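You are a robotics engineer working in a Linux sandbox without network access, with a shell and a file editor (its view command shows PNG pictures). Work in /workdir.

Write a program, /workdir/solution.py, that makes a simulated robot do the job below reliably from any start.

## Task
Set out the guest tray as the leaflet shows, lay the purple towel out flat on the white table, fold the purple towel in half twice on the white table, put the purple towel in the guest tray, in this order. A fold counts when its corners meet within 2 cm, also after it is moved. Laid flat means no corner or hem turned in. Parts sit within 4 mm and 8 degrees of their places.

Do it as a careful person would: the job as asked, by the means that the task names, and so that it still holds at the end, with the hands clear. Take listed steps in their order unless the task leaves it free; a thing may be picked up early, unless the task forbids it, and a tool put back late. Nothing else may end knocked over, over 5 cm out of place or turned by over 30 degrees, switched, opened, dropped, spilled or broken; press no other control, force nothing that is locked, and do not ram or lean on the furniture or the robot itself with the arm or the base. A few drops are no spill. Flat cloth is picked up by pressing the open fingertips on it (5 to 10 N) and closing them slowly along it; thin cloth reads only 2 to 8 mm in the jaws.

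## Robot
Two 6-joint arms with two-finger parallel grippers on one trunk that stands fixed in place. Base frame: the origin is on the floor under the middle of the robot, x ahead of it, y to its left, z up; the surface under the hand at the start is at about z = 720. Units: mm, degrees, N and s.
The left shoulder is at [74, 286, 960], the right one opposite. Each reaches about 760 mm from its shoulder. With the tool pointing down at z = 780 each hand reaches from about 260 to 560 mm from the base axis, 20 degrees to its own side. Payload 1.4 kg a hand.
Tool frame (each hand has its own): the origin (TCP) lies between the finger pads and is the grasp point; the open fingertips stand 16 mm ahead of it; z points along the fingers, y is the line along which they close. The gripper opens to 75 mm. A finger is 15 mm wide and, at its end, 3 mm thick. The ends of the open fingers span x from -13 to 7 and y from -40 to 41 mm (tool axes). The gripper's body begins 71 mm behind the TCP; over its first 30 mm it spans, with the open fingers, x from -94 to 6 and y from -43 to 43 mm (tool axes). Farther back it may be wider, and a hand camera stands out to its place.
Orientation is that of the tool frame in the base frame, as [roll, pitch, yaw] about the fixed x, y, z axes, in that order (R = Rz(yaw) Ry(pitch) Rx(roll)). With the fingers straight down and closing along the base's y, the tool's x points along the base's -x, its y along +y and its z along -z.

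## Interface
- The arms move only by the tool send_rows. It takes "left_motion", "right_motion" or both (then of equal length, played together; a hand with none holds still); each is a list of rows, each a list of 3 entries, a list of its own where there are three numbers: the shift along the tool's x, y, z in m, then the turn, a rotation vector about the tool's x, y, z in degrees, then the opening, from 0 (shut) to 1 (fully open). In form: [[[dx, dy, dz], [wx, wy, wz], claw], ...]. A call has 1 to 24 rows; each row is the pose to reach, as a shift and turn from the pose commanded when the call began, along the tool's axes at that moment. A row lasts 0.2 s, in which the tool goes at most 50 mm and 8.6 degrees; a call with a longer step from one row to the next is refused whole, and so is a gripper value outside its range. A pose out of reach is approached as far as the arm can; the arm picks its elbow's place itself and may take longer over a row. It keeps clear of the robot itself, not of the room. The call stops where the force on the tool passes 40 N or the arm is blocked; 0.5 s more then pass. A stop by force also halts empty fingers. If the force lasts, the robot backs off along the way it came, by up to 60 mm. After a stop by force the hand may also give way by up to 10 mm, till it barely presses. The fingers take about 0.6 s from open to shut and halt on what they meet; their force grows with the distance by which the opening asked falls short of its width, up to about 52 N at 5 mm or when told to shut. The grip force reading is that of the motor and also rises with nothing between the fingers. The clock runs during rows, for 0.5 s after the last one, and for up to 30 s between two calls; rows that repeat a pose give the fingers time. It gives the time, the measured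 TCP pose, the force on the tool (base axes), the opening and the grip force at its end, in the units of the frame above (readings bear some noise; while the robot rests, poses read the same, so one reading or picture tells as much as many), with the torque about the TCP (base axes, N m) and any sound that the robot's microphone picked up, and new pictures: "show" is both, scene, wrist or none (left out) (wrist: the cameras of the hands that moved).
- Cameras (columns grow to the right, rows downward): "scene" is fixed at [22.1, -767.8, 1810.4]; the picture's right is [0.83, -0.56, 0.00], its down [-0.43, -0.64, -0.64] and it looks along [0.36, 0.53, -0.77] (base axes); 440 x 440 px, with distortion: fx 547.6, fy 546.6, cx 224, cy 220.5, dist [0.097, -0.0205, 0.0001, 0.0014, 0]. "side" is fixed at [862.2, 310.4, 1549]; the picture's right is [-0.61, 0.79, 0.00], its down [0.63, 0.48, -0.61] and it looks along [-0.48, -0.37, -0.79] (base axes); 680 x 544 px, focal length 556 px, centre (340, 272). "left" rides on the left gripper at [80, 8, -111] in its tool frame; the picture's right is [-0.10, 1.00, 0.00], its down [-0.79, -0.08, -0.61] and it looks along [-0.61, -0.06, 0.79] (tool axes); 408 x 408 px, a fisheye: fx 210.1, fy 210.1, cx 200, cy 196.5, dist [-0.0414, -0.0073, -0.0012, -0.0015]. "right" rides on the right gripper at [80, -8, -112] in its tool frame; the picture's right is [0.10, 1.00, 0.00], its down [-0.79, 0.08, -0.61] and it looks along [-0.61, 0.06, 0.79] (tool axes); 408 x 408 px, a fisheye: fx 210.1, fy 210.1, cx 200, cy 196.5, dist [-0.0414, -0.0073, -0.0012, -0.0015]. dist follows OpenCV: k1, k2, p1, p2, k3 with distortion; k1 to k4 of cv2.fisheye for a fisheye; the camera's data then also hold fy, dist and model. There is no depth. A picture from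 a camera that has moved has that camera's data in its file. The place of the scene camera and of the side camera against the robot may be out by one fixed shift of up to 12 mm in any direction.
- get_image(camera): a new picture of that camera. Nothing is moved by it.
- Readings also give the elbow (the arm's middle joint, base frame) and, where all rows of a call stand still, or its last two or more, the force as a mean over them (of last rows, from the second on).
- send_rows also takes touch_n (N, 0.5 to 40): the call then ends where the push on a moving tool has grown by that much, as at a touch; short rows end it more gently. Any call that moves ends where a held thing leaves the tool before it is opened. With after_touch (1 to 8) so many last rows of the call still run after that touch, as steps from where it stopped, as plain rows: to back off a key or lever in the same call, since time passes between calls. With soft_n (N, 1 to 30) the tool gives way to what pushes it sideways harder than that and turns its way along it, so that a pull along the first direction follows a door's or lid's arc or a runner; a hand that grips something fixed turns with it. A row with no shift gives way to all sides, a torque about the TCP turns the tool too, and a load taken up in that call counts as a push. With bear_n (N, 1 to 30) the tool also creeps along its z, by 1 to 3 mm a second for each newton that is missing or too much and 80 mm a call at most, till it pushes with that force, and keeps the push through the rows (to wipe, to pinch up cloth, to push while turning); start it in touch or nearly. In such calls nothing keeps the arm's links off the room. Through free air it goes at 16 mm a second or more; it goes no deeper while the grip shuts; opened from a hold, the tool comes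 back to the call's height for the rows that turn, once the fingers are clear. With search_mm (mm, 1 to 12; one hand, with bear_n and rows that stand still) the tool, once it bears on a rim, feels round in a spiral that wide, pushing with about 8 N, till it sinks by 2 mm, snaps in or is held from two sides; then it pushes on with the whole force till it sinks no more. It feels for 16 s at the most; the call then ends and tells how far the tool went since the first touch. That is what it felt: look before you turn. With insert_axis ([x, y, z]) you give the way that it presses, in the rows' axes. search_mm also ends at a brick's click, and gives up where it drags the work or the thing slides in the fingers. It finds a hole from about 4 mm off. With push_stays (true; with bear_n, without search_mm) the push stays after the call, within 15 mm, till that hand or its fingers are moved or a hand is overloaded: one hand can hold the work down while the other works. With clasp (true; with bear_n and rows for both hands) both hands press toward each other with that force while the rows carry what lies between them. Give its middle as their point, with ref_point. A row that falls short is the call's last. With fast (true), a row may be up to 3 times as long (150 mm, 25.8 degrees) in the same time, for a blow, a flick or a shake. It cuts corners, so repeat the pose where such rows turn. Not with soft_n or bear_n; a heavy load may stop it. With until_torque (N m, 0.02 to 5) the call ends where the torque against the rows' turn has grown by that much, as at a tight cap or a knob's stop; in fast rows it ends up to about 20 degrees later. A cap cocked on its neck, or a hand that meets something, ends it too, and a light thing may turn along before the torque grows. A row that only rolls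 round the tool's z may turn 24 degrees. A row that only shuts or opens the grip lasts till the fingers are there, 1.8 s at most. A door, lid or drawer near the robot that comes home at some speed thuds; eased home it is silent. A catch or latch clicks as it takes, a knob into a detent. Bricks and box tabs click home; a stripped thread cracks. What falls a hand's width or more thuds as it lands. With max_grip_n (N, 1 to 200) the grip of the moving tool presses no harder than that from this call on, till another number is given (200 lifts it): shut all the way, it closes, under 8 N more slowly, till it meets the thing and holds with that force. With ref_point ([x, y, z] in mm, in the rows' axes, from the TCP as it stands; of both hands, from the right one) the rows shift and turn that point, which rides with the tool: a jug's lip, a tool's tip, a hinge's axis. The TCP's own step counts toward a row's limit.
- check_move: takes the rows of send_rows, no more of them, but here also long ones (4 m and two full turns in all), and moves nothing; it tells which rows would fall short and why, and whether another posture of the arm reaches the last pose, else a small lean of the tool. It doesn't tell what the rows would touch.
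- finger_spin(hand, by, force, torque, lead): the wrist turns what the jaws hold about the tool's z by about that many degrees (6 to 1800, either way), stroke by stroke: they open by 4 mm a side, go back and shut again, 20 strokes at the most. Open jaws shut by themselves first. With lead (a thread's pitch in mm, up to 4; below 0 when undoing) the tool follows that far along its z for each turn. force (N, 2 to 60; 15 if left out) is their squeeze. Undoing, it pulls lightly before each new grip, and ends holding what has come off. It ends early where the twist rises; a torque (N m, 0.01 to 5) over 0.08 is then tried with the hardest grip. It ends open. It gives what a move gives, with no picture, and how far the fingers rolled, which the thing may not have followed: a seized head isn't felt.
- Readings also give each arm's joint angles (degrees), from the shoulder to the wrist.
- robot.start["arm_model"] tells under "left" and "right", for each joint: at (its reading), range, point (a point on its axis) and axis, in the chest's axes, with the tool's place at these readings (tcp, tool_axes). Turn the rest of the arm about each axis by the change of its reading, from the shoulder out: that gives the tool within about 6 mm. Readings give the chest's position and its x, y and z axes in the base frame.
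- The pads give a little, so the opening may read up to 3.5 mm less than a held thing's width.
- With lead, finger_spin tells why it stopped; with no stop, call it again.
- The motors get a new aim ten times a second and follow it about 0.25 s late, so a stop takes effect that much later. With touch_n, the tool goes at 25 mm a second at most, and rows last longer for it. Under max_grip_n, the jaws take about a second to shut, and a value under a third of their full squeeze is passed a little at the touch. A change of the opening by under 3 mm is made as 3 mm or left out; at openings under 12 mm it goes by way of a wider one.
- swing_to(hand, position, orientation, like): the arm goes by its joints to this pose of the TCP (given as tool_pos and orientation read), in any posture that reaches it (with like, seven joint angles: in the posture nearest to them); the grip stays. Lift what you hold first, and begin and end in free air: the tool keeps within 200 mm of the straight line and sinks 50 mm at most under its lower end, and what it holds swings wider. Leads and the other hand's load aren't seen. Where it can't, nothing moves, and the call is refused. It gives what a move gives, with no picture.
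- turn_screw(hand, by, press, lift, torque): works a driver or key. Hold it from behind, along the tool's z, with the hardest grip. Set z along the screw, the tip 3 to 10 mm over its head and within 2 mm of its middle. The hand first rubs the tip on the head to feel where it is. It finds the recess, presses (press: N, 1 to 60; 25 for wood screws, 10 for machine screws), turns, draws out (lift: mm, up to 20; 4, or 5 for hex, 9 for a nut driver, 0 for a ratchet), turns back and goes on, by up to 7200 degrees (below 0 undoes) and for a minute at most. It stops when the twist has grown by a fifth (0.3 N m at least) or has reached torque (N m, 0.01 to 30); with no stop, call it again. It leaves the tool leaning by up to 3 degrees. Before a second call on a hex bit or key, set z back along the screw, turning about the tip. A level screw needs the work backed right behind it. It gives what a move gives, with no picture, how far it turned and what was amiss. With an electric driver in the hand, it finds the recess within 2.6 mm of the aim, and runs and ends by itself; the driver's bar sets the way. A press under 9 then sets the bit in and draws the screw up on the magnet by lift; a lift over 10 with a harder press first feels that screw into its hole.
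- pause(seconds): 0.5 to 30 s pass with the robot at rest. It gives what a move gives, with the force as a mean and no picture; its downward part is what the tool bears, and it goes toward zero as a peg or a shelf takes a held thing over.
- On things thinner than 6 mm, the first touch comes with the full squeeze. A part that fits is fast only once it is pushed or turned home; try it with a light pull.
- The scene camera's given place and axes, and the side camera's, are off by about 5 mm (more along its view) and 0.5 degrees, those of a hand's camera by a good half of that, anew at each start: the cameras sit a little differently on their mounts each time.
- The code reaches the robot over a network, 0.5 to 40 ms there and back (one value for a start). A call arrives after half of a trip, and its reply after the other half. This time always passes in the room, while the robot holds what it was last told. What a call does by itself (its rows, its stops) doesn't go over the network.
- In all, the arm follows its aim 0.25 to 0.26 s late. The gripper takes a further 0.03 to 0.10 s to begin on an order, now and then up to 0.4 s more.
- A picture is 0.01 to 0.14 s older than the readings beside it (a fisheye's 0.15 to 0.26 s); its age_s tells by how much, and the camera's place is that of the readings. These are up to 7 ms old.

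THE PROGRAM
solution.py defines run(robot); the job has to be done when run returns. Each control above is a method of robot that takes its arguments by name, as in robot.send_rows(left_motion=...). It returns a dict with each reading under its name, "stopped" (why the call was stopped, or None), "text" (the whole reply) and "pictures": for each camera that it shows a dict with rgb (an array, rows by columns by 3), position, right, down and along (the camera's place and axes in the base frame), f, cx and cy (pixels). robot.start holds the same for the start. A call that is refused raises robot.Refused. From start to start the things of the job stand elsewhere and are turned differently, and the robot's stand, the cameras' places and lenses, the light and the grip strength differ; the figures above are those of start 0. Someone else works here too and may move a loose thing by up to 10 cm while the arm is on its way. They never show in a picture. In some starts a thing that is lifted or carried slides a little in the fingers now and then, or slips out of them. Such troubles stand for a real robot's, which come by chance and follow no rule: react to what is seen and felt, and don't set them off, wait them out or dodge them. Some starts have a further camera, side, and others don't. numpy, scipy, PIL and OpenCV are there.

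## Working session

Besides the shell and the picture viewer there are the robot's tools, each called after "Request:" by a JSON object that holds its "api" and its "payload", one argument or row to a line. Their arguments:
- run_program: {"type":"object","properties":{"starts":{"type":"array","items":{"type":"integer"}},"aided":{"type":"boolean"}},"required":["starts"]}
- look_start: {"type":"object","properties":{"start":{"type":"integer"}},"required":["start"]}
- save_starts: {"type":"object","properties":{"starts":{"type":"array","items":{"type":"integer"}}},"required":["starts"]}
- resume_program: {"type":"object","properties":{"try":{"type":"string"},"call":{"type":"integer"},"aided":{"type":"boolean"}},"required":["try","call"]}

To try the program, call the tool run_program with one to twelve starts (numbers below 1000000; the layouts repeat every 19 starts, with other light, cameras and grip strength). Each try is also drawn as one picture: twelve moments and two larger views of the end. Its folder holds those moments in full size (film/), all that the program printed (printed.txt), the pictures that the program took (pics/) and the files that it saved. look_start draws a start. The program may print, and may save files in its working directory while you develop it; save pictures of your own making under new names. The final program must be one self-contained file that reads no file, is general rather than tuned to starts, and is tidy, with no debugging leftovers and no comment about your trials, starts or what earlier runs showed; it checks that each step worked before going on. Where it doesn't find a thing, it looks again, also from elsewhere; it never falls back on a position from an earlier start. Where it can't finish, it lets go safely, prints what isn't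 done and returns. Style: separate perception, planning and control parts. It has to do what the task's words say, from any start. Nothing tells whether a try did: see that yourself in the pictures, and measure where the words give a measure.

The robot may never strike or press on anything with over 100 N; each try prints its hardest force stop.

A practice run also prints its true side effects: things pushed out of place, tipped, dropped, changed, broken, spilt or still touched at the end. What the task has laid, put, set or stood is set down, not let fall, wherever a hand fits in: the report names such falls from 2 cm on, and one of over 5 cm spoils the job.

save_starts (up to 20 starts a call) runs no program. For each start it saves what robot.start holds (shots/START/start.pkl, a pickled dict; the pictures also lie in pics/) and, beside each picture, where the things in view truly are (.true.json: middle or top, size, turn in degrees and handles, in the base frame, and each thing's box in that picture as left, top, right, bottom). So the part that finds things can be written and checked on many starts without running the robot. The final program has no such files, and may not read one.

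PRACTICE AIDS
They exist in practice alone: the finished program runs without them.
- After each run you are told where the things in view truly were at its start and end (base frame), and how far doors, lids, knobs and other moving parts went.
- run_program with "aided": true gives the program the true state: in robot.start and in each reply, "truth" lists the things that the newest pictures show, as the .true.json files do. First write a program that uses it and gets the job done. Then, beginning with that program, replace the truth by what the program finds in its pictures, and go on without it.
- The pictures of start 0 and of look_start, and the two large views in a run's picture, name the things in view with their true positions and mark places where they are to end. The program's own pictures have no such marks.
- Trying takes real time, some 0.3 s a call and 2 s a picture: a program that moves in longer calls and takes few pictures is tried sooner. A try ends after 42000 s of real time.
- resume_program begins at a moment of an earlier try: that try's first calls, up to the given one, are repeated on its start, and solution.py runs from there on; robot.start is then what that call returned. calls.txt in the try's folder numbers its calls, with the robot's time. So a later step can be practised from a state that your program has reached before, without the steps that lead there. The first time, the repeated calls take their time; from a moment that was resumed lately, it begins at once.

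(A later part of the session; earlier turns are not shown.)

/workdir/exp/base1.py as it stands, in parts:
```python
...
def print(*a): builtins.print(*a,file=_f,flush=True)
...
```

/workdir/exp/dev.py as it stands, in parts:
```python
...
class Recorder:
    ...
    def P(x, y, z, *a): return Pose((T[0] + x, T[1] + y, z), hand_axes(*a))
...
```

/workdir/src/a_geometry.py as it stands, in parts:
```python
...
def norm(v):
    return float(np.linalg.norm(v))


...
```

Request:
{"api": "run_program", "payload": {
  "starts": [114,116,117,118,119,120,121,122,123,124,127,130],
  "aided": true
}}

```text
start 114: the program ran to its end; ended at 306 s after 206 calls; force stops 0; side effects: none; picture: runs/039_start114/film.png
truly, at the start (base frame, mm): small shampoo bottle middle [465.0, -385.0, 770.0], turned -83.0 degrees; small conditioner bottle middle [530.0, -315.0, 770.0], turned -84.0 degrees; small body wash bottle middle [530.0, -385.0, 770.0], turned -97.0 degrees; small lotion bottle middle [465.0, -315.0, 770.0], turned -97.0 degrees; china soap dish middle [375.0, -323.0, 736.0], turned -88.0 degrees; guest soap middle [290.0, -395.0, 739.0], turned -92.0 degrees; cotton pad jar middle [387.0, -403.0, 756.0], turned -90.0 degrees; wooden jar lid middle [278.0, -320.0, 737.0], turned -88.0 degrees; purple towel middle [584.0, 277.0, 733.0], its own corners [[713.0, 147.0, 727.0], [669.0, 414.0, 723.0], [427.0, 391.0, 725.0], [495.0, 143.0, 723.0]], 53% lying open; white table top [615.0, -260.0, 720.0], turned -90.0 degrees; guest tray top [405.0, -55.0, 734.0], turned -90.0 degrees; green work board middle [395.0, -190.0, 724.0], turned -90.0 degrees; bamboo guest tray middle [405.0, -112.0, 741.0], turned -90.0 degrees; guest tray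 leaflet middle [755.0, -262.0, 853.0], turned -97.0 degrees
truly, at the end (base frame, mm): small shampoo bottle middle [465.0, -385.0, 770.0], turned -83.0 degrees; small conditioner bottle middle [530.0, -315.0, 770.0], turned -84.0 degrees; small body wash bottle middle [530.0, -385.0, 770.0], turned -97.0 degrees; small lotion bottle middle [465.0, -315.0, 770.0], turned -97.0 degrees; china soap dish middle [375.0, -323.0, 736.0], turned -88.0 degrees; guest soap middle [290.0, -395.0, 739.0], turned -92.0 degrees; cotton pad jar middle [387.0, -403.0, 756.0], turned -90.0 degrees; wooden jar lid middle [278.0, -320.0, 737.0], turned -88.0 degrees; purple towel middle [410.0, -37.0, 747.0], its own corners [[506.0, 34.0, 759.0], [516.0, 9.0, 737.0], [499.0, 33.0, 737.0], [495.0, 33.0, 744.0]], 26% lying open; white table top [615.0, -260.0, 720.0], turned -90.0 degrees; guest tray top [403.0, -55.0, 734.0], turned -90.0 degrees; bamboo guest tray middle [404.0, -112.0, 741.0], turned -90.0 degrees; green work board middle [395.0, -190.0, 724.0], turned -90.0 degrees

start 116: the program ran to its end; ended at 322 s after 256 calls; force stops 0; side effects: none; picture: runs/039_start116/film.png
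truly, at the start (base frame, mm): small shampoo bottle middle [415.0, -435.0, 770.0], turned -83.0 degrees; small conditioner bottle middle [488.0, -356.0, 770.0], turned -94.0 degrees; small body wash bottle middle [480.0, -435.0, 770.0], turned -97.0 degrees; small lotion bottle middle [415.0, -365.0, 770.0], turned -97.0 degrees; china soap dish middle [325.0, -373.0, 736.0], turned -88.0 degrees; guest soap middle [240.0, -445.0, 739.0], turned -92.0 degrees; cotton pad jar middle [354.0, -460.0, 756.0], turned -68.0 degrees; wooden jar lid middle [228.0, -370.0, 737.0], turned -88.0 degrees; purple towel middle [569.0, 234.0, 733.0], its own corners [[618.0, 57.0, 727.0], [711.0, 312.0, 723.0], [489.0, 411.0, 725.0], [426.0, 160.0, 723.0]], 54% lying open; white table top [565.0, -310.0, 720.0], turned -90.0 degrees; guest tray top [355.0, -105.0, 734.0], turned -90.0 degrees; bamboo guest tray middle [355.0, -162.0, 741.0], turned -90.0 degrees; green work board middle [345.0, -240.0, 724.0], turned -90.0 degrees
truly, at the end (base frame, mm): small shampoo bottle middle [415.0, -435.0, 770.0], turned -83.0 degrees; small conditioner bottle middle [488.0, -356.0, 770.0], turned -94.0 degrees; small body wash bottle middle [480.0, -435.0, 770.0], turned -97.0 degrees; small lotion bottle middle [415.0, -365.0, 770.0], turned -97.0 degrees; china soap dish middle [325.0, -373.0, 736.0], turned -88.0 degrees; guest soap middle [240.0, -445.0, 739.0], turned -92.0 degrees; cotton pad jar middle [354.0, -460.0, 756.0], turned -68.0 degrees; wooden jar lid middle [228.0, -370.0, 737.0], turned -88.0 degrees; purple towel middle [357.0, 131.0, 732.0], its own corners [[454.0, 199.0, 741.0], [458.0, 181.0, 723.0], [448.0, 202.0, 723.0], [453.0, 208.0, 731.0]], 26%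 lying open; white table top [565.0, -310.0, 720.0], turned -90.0 degrees; guest tray top [355.0, -105.0, 734.0], turned -90.0 degrees; bamboo guest tray middle [355.0, -162.0, 741.0], turned -90.0 degrees; green work board middle [345.0, -240.0, 724.0], turned -90.0 degrees
failed, see out.txt

start 117: the program ran to its end; ended at 287 s after 197 calls; force stops 0; side effects: none; picture: runs/039_start117/film.png
truly, at the start (base frame, mm): small shampoo bottle middle [415.0, -535.0, 770.0], turned -83.0 degrees; small conditioner bottle middle [472.0, -473.0, 770.0], turned -117.0 degrees; small body wash bottle middle [494.0, -548.0, 770.0], turned 58.0 degrees; small lotion bottle middle [415.0, -465.0, 770.0], turned -97.0 degrees; china soap dish middle [325.0, -473.0, 736.0], turned -88.0 degrees; guest soap middle [240.0, -545.0, 739.0], turned -92.0 degrees; cotton pad jar middle [308.0, -548.0, 756.0], turned 90.0 degrees; wooden jar lid middle [228.0, -470.0, 737.0], turned -88.0 degrees; purple towel middle [564.0, 101.0, 733.0], its own corners [[630.0, -70.0, 727.0], [697.0, 193.0, 723.0], [466.0, 270.0, 725.0], [429.0, 14.0, 723.0]], 54% lying open; white table top [565.0, -410.0, 720.0], turned -90.0 degrees; guest tray top [355.0, -205.0, 734.0], turned -90.0 degrees; bamboo guest tray middle [355.0, -262.0, 741.0], turned -90.0 degrees; green work board middle [345.0, -340.0, 724.0], turned -90.0 degrees
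truly, at the end (base frame, mm): small shampoo bottle middle [415.0, -535.0, 770.0], turned -83.0 degrees; small conditioner bottle middle [472.0, -473.0, 770.0], turned -117.0 degrees; small body wash bottle middle [494.0, -548.0, 770.0], turned 58.0 degrees; small lotion bottle middle [415.0, -465.0, 770.0], turned -97.0 degrees; china soap dish middle [325.0, -473.0, 736.0], turned -88.0 degrees; guest soap middle [240.0, -545.0, 739.0], turned -92.0 degrees; cotton pad jar middle [308.0, -548.0, 756.0], turned 90.0 degrees; wooden jar lid middle [228.0, -470.0, 737.0], turned -88.0 degrees; purple towel middle [338.0, -192.0, 748.0], its own corners [[434.0, -133.0, 762.0], [429.0, -169.0, 736.0], [438.0, -132.0, 738.0], [439.0, -128.0, 744.0]], 26% lying open; white table top [565.0, -410.0, 720.0], turned -90.0 degrees; guest tray top [354.0, -205.0, 734.0], turned -90.0 degrees; bamboo guest tray middle [354.0, -262.0, 741.0], turned -90.0 degrees; green work board middle [345.0, -340.0, 724.0], turned -90.0 degrees; guest tray leaflet middle [680.0, -424.0, 853.0], turned -94.0 degrees

start 118: the program ran to its end; ended at 287 s after 193 calls; force stops 0; side effects: none; picture: runs/039_start118/film.png
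truly, at the start (base frame, mm): small shampoo bottle middle [416.0, -413.0, 770.0], turned -79.0 degrees; small conditioner bottle middle [493.0, -369.0, 770.0], turned -118.0 degrees; small body wash bottle middle [480.0, -435.0, 770.0], turned -97.0 degrees; small lotion bottle middle [415.0, -365.0, 770.0], turned -97.0 degrees; china soap dish middle [325.0, -373.0, 736.0], turned -88.0 degrees; guest soap middle [240.0, -445.0, 739.0], turned -92.0 degrees; cotton pad jar middle [337.0, -453.0, 756.0], turned -90.0 degrees; wooden jar lid middle [228.0, -370.0, 737.0], turned -88.0 degrees; purple towel middle [539.0, 226.0, 733.0], its own corners [[567.0, 45.0, 727.0], [689.0, 288.0, 723.0], [479.0, 411.0, 725.0], [389.0, 170.0, 723.0]], 54% lying open; white table top [565.0, -310.0, 720.0], turned -90.0 degrees; guest tray top [355.0, -105.0, 734.0], turned -90.0 degrees; bamboo guest tray middle [355.0, -162.0, 741.0], turned -90.0 degrees; green work board middle [345.0, -240.0, 724.0], turned -90.0 degrees
truly, at the end (base frame, mm): small shampoo bottle middle [416.0, -413.0, 770.0], turned -79.0 degrees; small conditioner bottle middle [493.0, -369.0, 770.0], turned -118.0 degrees; small body wash bottle middle [480.0, -435.0, 770.0], turned -97.0 degrees; small lotion bottle middle [415.0, -365.0, 770.0], turned -97.0 degrees; china soap dish middle [325.0, -373.0, 736.0], turned -88.0 degrees; guest soap middle [240.0, -445.0, 739.0], turned -92.0 degrees; cotton pad jar middle [337.0, -453.0, 756.0], turned -90.0 degrees; wooden jar lid middle [228.0, -370.0, 737.0], turned -88.0 degrees; purple towel middle [352.0, -97.0, 747.0], its own corners [[454.0, -29.0, 751.0], [460.0, -67.0, 737.0], [448.0, -35.0, 737.0], [453.0, -27.0, 741.0]], 27%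 lying open; white table top [565.0, -310.0, 720.0], turned -90.0 degrees; guest tray top [355.0, -105.0, 734.0], turned -90.0 degrees; bamboo guest tray middle [355.0, -162.0, 741.0], turned -90.0 degrees; green work board middle [345.0, -240.0, 724.0], turned -90.0 degrees

start 119: the program ran to its end; ended at 281 s after 187 calls; force stops 0; side effects: none; picture: runs/039_start119/film.png
truly, at the start (base frame, mm): small shampoo bottle middle [412.0, -472.0, 770.0], turned -106.0 degrees; small conditioner bottle middle [480.0, -415.0, 770.0], turned -84.0 degrees; small body wash bottle middle [480.0, -485.0, 770.0], turned -97.0 degrees; small lotion bottle middle [415.0, -415.0, 770.0], turned -97.0 degrees; china soap dish middle [325.0, -423.0, 736.0], turned -88.0 degrees; guest soap middle [240.0, -495.0, 739.0], turned -92.0 degrees; cotton pad jar middle [337.0, -503.0, 756.0], turned -90.0 degrees; wooden jar lid middle [228.0, -420.0, 737.0], turned -88.0 degrees; purple towel middle [529.0, 171.0, 733.0], its own corners [[549.0, -11.0, 727.0], [681.0, 226.0, 723.0], [477.0, 358.0, 725.0], [376.0, 121.0, 723.0]], 54% lying open; white table top [565.0, -360.0, 720.0], turned -90.0 degrees; guest tray top [355.0, -155.0, 734.0], turned -90.0 degrees; bamboo guest tray middle [355.0, -212.0, 741.0], turned -90.0 degrees; green work board middle [345.0, -290.0, 724.0], turned -90.0 degrees
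truly, at the end (base frame, mm): small shampoo bottle middle [412.0, -472.0, 770.0], turned -106.0 degrees; small conditioner bottle middle [480.0, -415.0, 770.0], turned -84.0 degrees; small body wash bottle middle [480.0, -485.0, 770.0], turned -97.0 degrees; small lotion bottle middle [415.0, -415.0, 770.0], turned -97.0 degrees; china soap dish middle [325.0, -423.0, 736.0], turned -88.0 degrees; guest soap middle [240.0, -495.0, 739.0], turned -92.0 degrees; cotton pad jar middle [337.0, -503.0, 756.0], turned -90.0 degrees; wooden jar lid middle [228.0, -420.0, 737.0], turned -88.0 degrees; purple towel middle [350.0, -140.0, 746.0], its own corners [[450.0, -77.0, 759.0], [457.0, -93.0, 737.0], [444.0, -69.0, 737.0], [449.0, -75.0, 750.0]], 27% lying open; white table top [565.0, -360.0, 720.0], turned -90.0 degrees; guest tray top [355.0, -155.0, 734.0], turned -90.0 degrees; bamboo guest tray middle [355.0, -212.0, 741.0], turned -90.0 degrees; green work board middle [345.0, -290.0, 724.0], turned -90.0 degrees; guest tray leaflet middle [673.0, -268.0, 853.0], turned -99.0 degrees

start 120: the program ran to its end; ended at 313 s after 218 calls; force stops 0; side effects: none; picture: runs/039_start120/film.png
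truly, at the start (base frame, mm): small shampoo bottle middle [419.0, -410.0, 770.0], turned 89.0 degrees; small conditioner bottle middle [480.0, -365.0, 770.0], turned -84.0 degrees; small body wash bottle middle [480.0, -435.0, 770.0], turned -97.0 degrees; small lotion bottle middle [415.0, -365.0, 770.0], turned -97.0 degrees; china soap dish middle [325.0, -373.0, 736.0], turned -88.0 degrees; guest soap middle [240.0, -445.0, 739.0], turned -92.0 degrees; cotton pad jar middle [352.0, -469.0, 756.0], turned -22.0 degrees; wooden jar lid middle [228.0, -370.0, 737.0], turned -88.0 degrees; purple towel middle [524.0, 222.0, 733.0], its own corners [[579.0, 47.0, 727.0], [663.0, 305.0, 723.0], [438.0, 396.0, 725.0], [384.0, 144.0, 723.0]], 54% lying open; white table top [565.0, -310.0, 720.0], turned -90.0 degrees; guest tray top [355.0, -105.0, 734.0], turned -90.0 degrees; bamboo guest tray middle [355.0, -162.0, 741.0], turned -90.0 degrees; green work board middle [345.0, -240.0, 724.0], turned -90.0 degrees; guest tray leaflet middle [678.0, -303.0, 853.0], turned -97.0 degrees
truly, at the end (base frame, mm): small shampoo bottle middle [419.0, -410.0, 770.0], turned 89.0 degrees; small conditioner bottle middle [480.0, -365.0, 770.0], turned -84.0 degrees; small body wash bottle middle [480.0, -435.0, 770.0], turned -97.0 degrees; small lotion bottle middle [415.0, -365.0, 770.0], turned -97.0 degrees; china soap dish middle [325.0, -373.0, 736.0], turned -88.0 degrees; guest soap middle [240.0, -445.0, 739.0], turned -92.0 degrees; cotton pad jar middle [352.0, -469.0, 756.0], turned -22.0 degrees; wooden jar lid middle [228.0, -370.0, 737.0], turned -88.0 degrees; purple towel middle [362.0, -91.0, 749.0], its own corners [[441.0, -18.0, 752.0], [460.0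, -47.0, 737.0], [451.0, -18.0, 737.0], [453.0, -22.0, 745.0]], 25% lying open; white table top [565.0, -310.0, 720.0], turned -90.0 degrees; guest tray top [355.0, -105.0, 734.0], turned -90.0 degrees; bamboo guest tray middle [355.0, -162.0, 741.0], turned -90.0 degrees; green work board middle [345.0, -240.0, 724.0], turned -90.0 degrees; guest tray leaflet middle [678.0, -303.0, 853.0], turned -97.0 degrees

start 121: the program ran to its end; ended at 314 s after 217 calls; force stops 0; side effects: none; picture: runs/039_start121/film.png
truly, at the start (base frame, mm): small shampoo bottle middle [402.0, -365.0, 770.0], turned -173.0 degrees; small conditioner bottle middle [480.0, -265.0, 770.0], turned -84.0 degrees; small body wash bottle middle [480.0, -335.0, 770.0], turned -97.0 degrees; small lotion bottle middle [415.0, -265.0, 770.0], turned -97.0 degrees; china soap dish middle [325.0, -273.0, 736.0], turned -88.0 degrees; guest soap middle [240.0, -345.0, 739.0], turned -92.0 degrees; cotton pad jar middle [337.0, -353.0, 756.0], turned -90.0 degrees; wooden jar lid middle [228.0, -270.0, 737.0], turned -88.0 degrees; purple towel middle [464.0, 329.0, 733.0], its own corners [[498.0, 149.0, 727.0], [612.0, 396.0, 723.0], [398.0, 512.0, 725.0], [316.0, 268.0, 723.0]], 54% lying open; white table top [565.0, -210.0, 720.0], turned -90.0 degrees; guest tray top [355.0, -5.0, 734.0], turned -90.0 degrees; bamboo guest tray middle [355.0, -62.0, 741.0], turned -90.0 degrees; green work board middle [345.0, -140.0, 724.0], turned -90.0 degrees
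truly, at the end (base frame, mm): small shampoo bottle middle [402.0, -365.0, 770.0], turned -173.0 degrees; small conditioner bottle middle [480.0, -265.0, 770.0], turned -84.0 degrees; small body wash bottle middle [480.0, -335.0, 770.0], turned -97.0 degrees; small lotion bottle middle [415.0, -265.0, 770.0], turned -97.0 degrees; china soap dish middle [325.0, -273.0, 736.0], turned -88.0 degrees; guest soap middle [240.0, -345.0, 739.0], turned -92.0 degrees; cotton pad jar middle [337.0, -353.0, 756.0], turned -90.0 degrees; wooden jar lid middle [228.0, -270.0, 737.0], turned -88.0 degrees; purple towel middle [334.0, -2.0, 750.0], its own corners [[424.0, 54.0, 753.0], [440.0, 8.0, 737.0], [445.0, 29.0, 737.0], [443.0, 44.0, 741.0]], 25% lying open; white table top [565.0, -210.0, 720.0], turned -90.0 degrees; guest tray top [351.0, -5.0, 734.0], turned -89.0 degrees; bamboo guest tray middle [352.0, -62.0, 741.0], turned -89.0 degrees; green work board middle [345.0, -140.0, 724.0], turned -90.0 degrees

start 122: the program ran to its end; ended at 266 s after 178 calls; force stops 0; side effects: none; picture: runs/039_start122/film.png
truly, at the start (base frame, mm): small shampoo bottle middle [415.0, -435.0, 770.0], turned -83.0 degrees; small conditioner bottle middle [480.0, -365.0, 770.0], turned -84.0 degrees; small body wash bottle middle [480.0, -435.0, 770.0], turned -97.0 degrees; small lotion bottle middle [415.0, -365.0, 770.0], turned -97.0 degrees; china soap dish middle [325.0, -373.0, 736.0], turned -88.0 degrees; guest soap middle [266.0, -464.0, 739.0], turned 86.0 degrees; cotton pad jar middle [337.0, -453.0, 756.0], turned -90.0 degrees; wooden jar lid middle [228.0, -370.0, 737.0], turned -88.0 degrees; purple towel middle [510.0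, 218.0, 733.0], its own corners [[566.0, 43.0, 727.0], [649.0, 301.0, 723.0], [423.0, 392.0, 725.0], [370.0, 139.0, 723.0]], 54% lying open; white table top [565.0, -310.0, 720.0], turned -90.0 degrees; guest tray top [355.0, -105.0, 734.0], turned -90.0 degrees; green work board middle [345.0, -240.0, 724.0], turned -90.0 degrees; bamboo guest tray middle [355.0, -162.0, 741.0], turned -90.0 degrees; guest tray leaflet middle [675.0, -307.0, 853.0], turned -103.0 degrees
truly, at the end (base frame, mm): small shampoo bottle middle [415.0, -435.0, 770.0], turned -83.0 degrees; small conditioner bottle middle [480.0, -365.0, 770.0], turned -84.0 degrees; small body wash bottle middle [480.0, -435.0, 770.0], turned -97.0 degrees; small lotion bottle middle [415.0, -365.0, 770.0], turned -97.0 degrees; china soap dish middle [325.0, -373.0, 736.0], turned -88.0 degrees; guest soap middle [266.0, -464.0, 739.0], turned 86.0 degrees; cotton pad jar middle [337.0, -453.0, 756.0], turned -90.0 degrees; wooden jar lid middle [228.0, -370.0, 737.0], turned -88.0 degrees; purple towel middle [353.0, -93.0, 746.0], its own corners [[455.0, -30.0, 757.0], [453.0, -50.0, 737.0], [450.0, -28.0, 737.0], [453.0, -20.0, 740.0]], 28% lying open; white table top [565.0, -310.0, 720.0], turned -90.0 degrees; guest tray top [355.0, -105.0, 734.0], turned -90.0 degrees; bamboo guest tray middle [355.0, -162.0, 741.0], turned -90.0 degrees; green work board middle [345.0, -240.0, 724.0], turned -90.0 degrees

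start 123: the program ran to its end; ended at 311 s after 203 calls; force stops 0; side effects: none; picture: runs/039_start123/film.png
truly, at the start (base frame, mm): small shampoo bottle middle [515.0, -335.0, 770.0], turned -83.0 degrees; small conditioner bottle middle [580.0, -265.0, 770.0], turned -84.0 degrees; small body wash bottle middle [580.0, -335.0, 770.0], turned -97.0 degrees; small lotion bottle middle [515.0, -265.0, 770.0], turned -97.0 degrees; china soap dish middle [425.0, -273.0, 736.0], turned -88.0 degrees; guest soap middle [367.0, -366.0, 739.0], turned 102.0 degrees; cotton pad jar middle [437.0, -353.0, 756.0], turned -90.0 degrees; wooden jar lid middle [328.0, -270.0, 737.0], turned -88.0 degrees; purple towel middle [586.0, 359.0, 733.0], its own corners [[662.0, 192.0, 727.0], [714.0, 458.0, 723.0], [479.0, 522.0, 725.0], [456.0, 265.0, 723.0]], 54% lying open; white table top [665.0, -210.0, 720.0], turned -90.0 degrees; guest tray top [455.0, -5.0, 734.0], turned -90.0 degrees; bamboo guest tray middle [455.0, -62.0, 741.0], turned -90.0 degrees; green work board middle [445.0, -140.0, 724.0], turned -90.0 degrees
truly, at the end (base frame, mm): small shampoo bottle middle [515.0, -335.0, 770.0], turned -83.0 degrees; small conditioner bottle middle [580.0, -265.0, 770.0], turned -84.0 degrees; small body wash bottle middle [580.0, -335.0, 770.0], turned -97.0 degrees; small lotion bottle middle [515.0, -265.0, 770.0], turned -97.0 degrees; china soap dish middle [425.0, -273.0, 736.0], turned -88.0 degrees; guest soap middle [367.0, -366.0, 739.0], turned 102.0 degrees; cotton pad jar middle [437.0, -353.0, 756.0], turned -90.0 degrees; wooden jar lid middle [328.0, -270.0, 737.0], turned -88.0 degrees; purple towel middle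 [460.0, -4.0, 748.0], its own corners [[533.0, 84.0, 757.0], [580.0, -9.0, 737.0], [561.0, 34.0, 737.0], [545.0, 69.0, 737.0]], 28% lying open; white table top [665.0, -210.0, 720.0], turned -90.0 degrees; guest tray top [455.0, -5.0, 734.0], turned -90.0 degrees; bamboo guest tray middle [455.0, -62.0, 741.0], turned -90.0 degrees; green work board middle [445.0, -140.0, 724.0], turned -90.0 degrees; guest tray leaflet middle [742.0, -105.0, 853.0], turned -89.0 degrees

start 124: the program ran to its end; ended at 267 s after 178 calls; force stops 0; side effects: none; picture: runs/039_start124/film.png
truly, at the start (base frame, mm): small shampoo bottle middle [421.0, -505.0, 770.0], turned -33.0 degrees; small conditioner bottle middle [480.0, -415.0, 770.0], turned -84.0 degrees; small body wash bottle middle [480.0, -485.0, 770.0], turned -97.0 degrees; small lotion bottle middle [415.0, -415.0, 770.0], turned -97.0 degrees; china soap dish middle [325.0, -423.0, 736.0], turned -88.0 degrees; guest soap middle [240.0, -495.0, 739.0], turned -92.0 degrees; cotton pad jar middle [337.0, -503.0, 756.0], turned -90.0 degrees; wooden jar lid middle [228.0, -420.0, 737.0], turned -88.0 degrees; purple towel middle [490.0, 188.0, 733.0], its own corners [[517.0, 7.0, 727.0], [640.0, 249.0, 723.0], [431.0, 374.0, 725.0], [340.0, 132.0, 723.0]], 54% lying open; white table top [565.0, -360.0, 720.0], turned -90.0 degrees; guest tray top [355.0, -155.0, 734.0], turned -90.0 degrees; green work board middle [345.0, -290.0, 724.0], turned -90.0 degrees; bamboo guest tray middle [355.0, -212.0, 741.0], turned -90.0 degrees; guest tray leaflet middle [639.0, -300.0, 853.0], turned -88.0 degrees
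truly, at the end (base frame, mm): small shampoo bottle middle [421.0, -505.0, 770.0], turned -33.0 degrees; small conditioner bottle middle [480.0, -415.0, 770.0], turned -84.0 degrees; small body wash bottle middle [480.0, -485.0, 770.0], turned -97.0 degrees; small lotion bottle middle [415.0, -415.0, 770.0], turned -97.0 degrees; china soap dish middle [325.0, -423.0, 736.0], turned -88.0 degrees; guest soap middle [240.0, -495.0, 739.0], turned -92.0 degrees; cotton pad jar middle [337.0, -503.0, 756.0], turned -90.0 degrees; wooden jar lid middle [228.0, -420.0, 737.0], turned -88.0 degrees; purple towel middle [362.0, -145.0, 750.0], its own corners [[462.0, -88.0, 751.0], [456.0, -103.0, 737.0], [445.0, -77.0, 737.0], [459.0, -83.0, 743.0]], 23% lying open; white table top [565.0, -360.0, 720.0], turned -90.0 degrees; guest tray top [355.0, -155.0, 734.0], turned -90.0 degrees; bamboo guest tray middle [355.0, -212.0, 741.0], turned -90.0 degrees; green work board middle [345.0, -290.0, 724.0], turned -90.0 degrees; guest tray leaflet middle [639.0, -300.0, 853.0], turned -88.0 degrees

start 127: the program ran to its end; ended at 267 s after 178 calls; force stops 0; side effects: none; picture: runs/039_start127/film.png
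truly, at the start (base frame, mm): small shampoo bottle middle [415.0, -435.0, 770.0], turned -83.0 degrees; small conditioner bottle middle [480.0, -365.0, 770.0], turned -84.0 degrees; small body wash bottle middle [486.0, -448.0, 770.0], turned 113.0 degrees; small lotion bottle middle [415.0, -365.0, 770.0], turned -97.0 degrees; china soap dish middle [325.0, -373.0, 736.0], turned -88.0 degrees; guest soap middle [240.0, -445.0, 739.0], turned -92.0 degrees; cotton pad jar middle [337.0, -453.0, 756.0], turned -90.0 degrees; wooden jar lid middle [228.0, -370.0, 737.0], turned -88.0 degrees; purple towel middle [470.0, 229.0, 733.0], its own corners [[501.0, 48.0, 727.0], [619.0, 293.0, 723.0], [407.0, 413.0, 725.0], [321.0, 170.0, 723.0]], 54% lying open; white table top [565.0, -310.0, 720.0], turned -90.0 degrees; guest tray top [355.0, -105.0, 734.0], turned -90.0 degrees; bamboo guest tray middle [355.0, -162.0, 741.0], turned -90.0 degrees; green work board middle [345.0, -240.0, 724.0], turned -90.0 degrees
truly, at the end (base frame, mm): small shampoo bottle middle [415.0, -435.0, 770.0], turned -83.0 degrees; small conditioner bottle middle [480.0, -365.0, 770.0], turned -84.0 degrees; small body wash bottle middle [486.0, -448.0, 770.0], turned 113.0 degrees; small lotion bottle middle [415.0, -365.0, 770.0], turned -97.0 degrees; china soap dish middle [325.0, -373.0, 736.0], turned -88.0 degrees; guest soap middle [240.0, -445.0, 739.0], turned -92.0 degrees; cotton pad jar middle [337.0, -453.0, 756.0], turned -90.0 degrees; wooden jar lid middle [228.0, -370.0, 737.0], turned -88.0 degrees; purple towel middle [330.0, -94.0, 752.0], its own corners [[412.0, -39.0, 751.0], [432.0, -88.0, 738.0], [444.0, -71.0, 746.0], [432.0, -50.0, 751.0]], 23%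 lying open; white table top [565.0, -310.0, 720.0], turned -90.0 degrees; guest tray top [354.0, -105.0, 734.0], turned -90.0 degrees; bamboo guest tray middle [354.0, -162.0, 741.0], turned -90.0 degrees; green work board middle [345.0, -240.0, 724.0], turned -90.0 degrees

start 130: the program ran to its end; ended at 285 s after 193 calls; force stops 0; side effects: none; picture: runs/039_start130/film.png
truly, at the start (base frame, mm): small shampoo bottle middle [415.0, -335.0, 770.0], turned -83.0 degrees; small conditioner bottle middle [494.0, -282.0, 770.0], turned -4.0 degrees; small body wash bottle middle [480.0, -335.0, 770.0], turned -97.0 degrees; small lotion bottle middle [415.0, -265.0, 770.0], turned -97.0 degrees; china soap dish middle [325.0, -273.0, 736.0], turned -88.0 degrees; guest soap middle [240.0, -345.0, 739.0], turned -92.0 degrees; cotton pad jar middle [337.0, -353.0, 756.0], turned -90.0 degrees; wooden jar lid middle [228.0, -270.0, 737.0], turned -88.0 degrees; purple towel middle [537.0, 313.0, 733.0], its own corners [[638.0, 160.0, 727.0], [647.0, 431.0, 723.0], [405.0, 456.0, 725.0], [424.0, 199.0, 723.0]], 55% lying open; white table top [565.0, -210.0, 720.0], turned -90.0 degrees; guest tray top [355.0, -5.0, 734.0], turned -90.0 degrees; bamboo guest tray middle [355.0, -62.0, 741.0], turned -90.0 degrees; green work board middle [345.0, -140.0, 724.0], turned -90.0 degrees
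truly, at the end (base frame, mm): small shampoo bottle middle [415.0, -335.0, 770.0], turned -83.0 degrees; small conditioner bottle middle [494.0, -282.0, 770.0], turned -4.0 degrees; small body wash bottle middle [480.0, -335.0, 770.0], turned -97.0 degrees; small lotion bottle middle [415.0, -265.0, 770.0], turned -97.0 degrees; china soap dish middle [325.0, -273.0, 736.0], turned -88.0 degrees; guest soap middle [240.0, -345.0, 739.0], turned -92.0 degrees; cotton pad jar middle [337.0, -353.0, 756.0], turned -90.0 degrees; wooden jar lid middle [228.0, -270.0, 737.0], turned -88.0 degrees; purple towel middle [346.0, 14.0, 749.0], its own corners [[435.0, 93.0, 777.0], [422.0, 60.0, 736.0], [411.0, 94.0, 762.0], [423.0, 106.0, 772.0]], 27% lying open; white table top [565.0, -210.0, 720.0], turned -90.0 degrees; guest tray top [354.0, -5.0, 734.0], turned -90.0 degrees; bamboo guest tray middle [355.0, -62.0, 741.0], turned -90.0 degrees; green work board middle [345.0, -140.0, 724.0], turned -90.0 degrees
```

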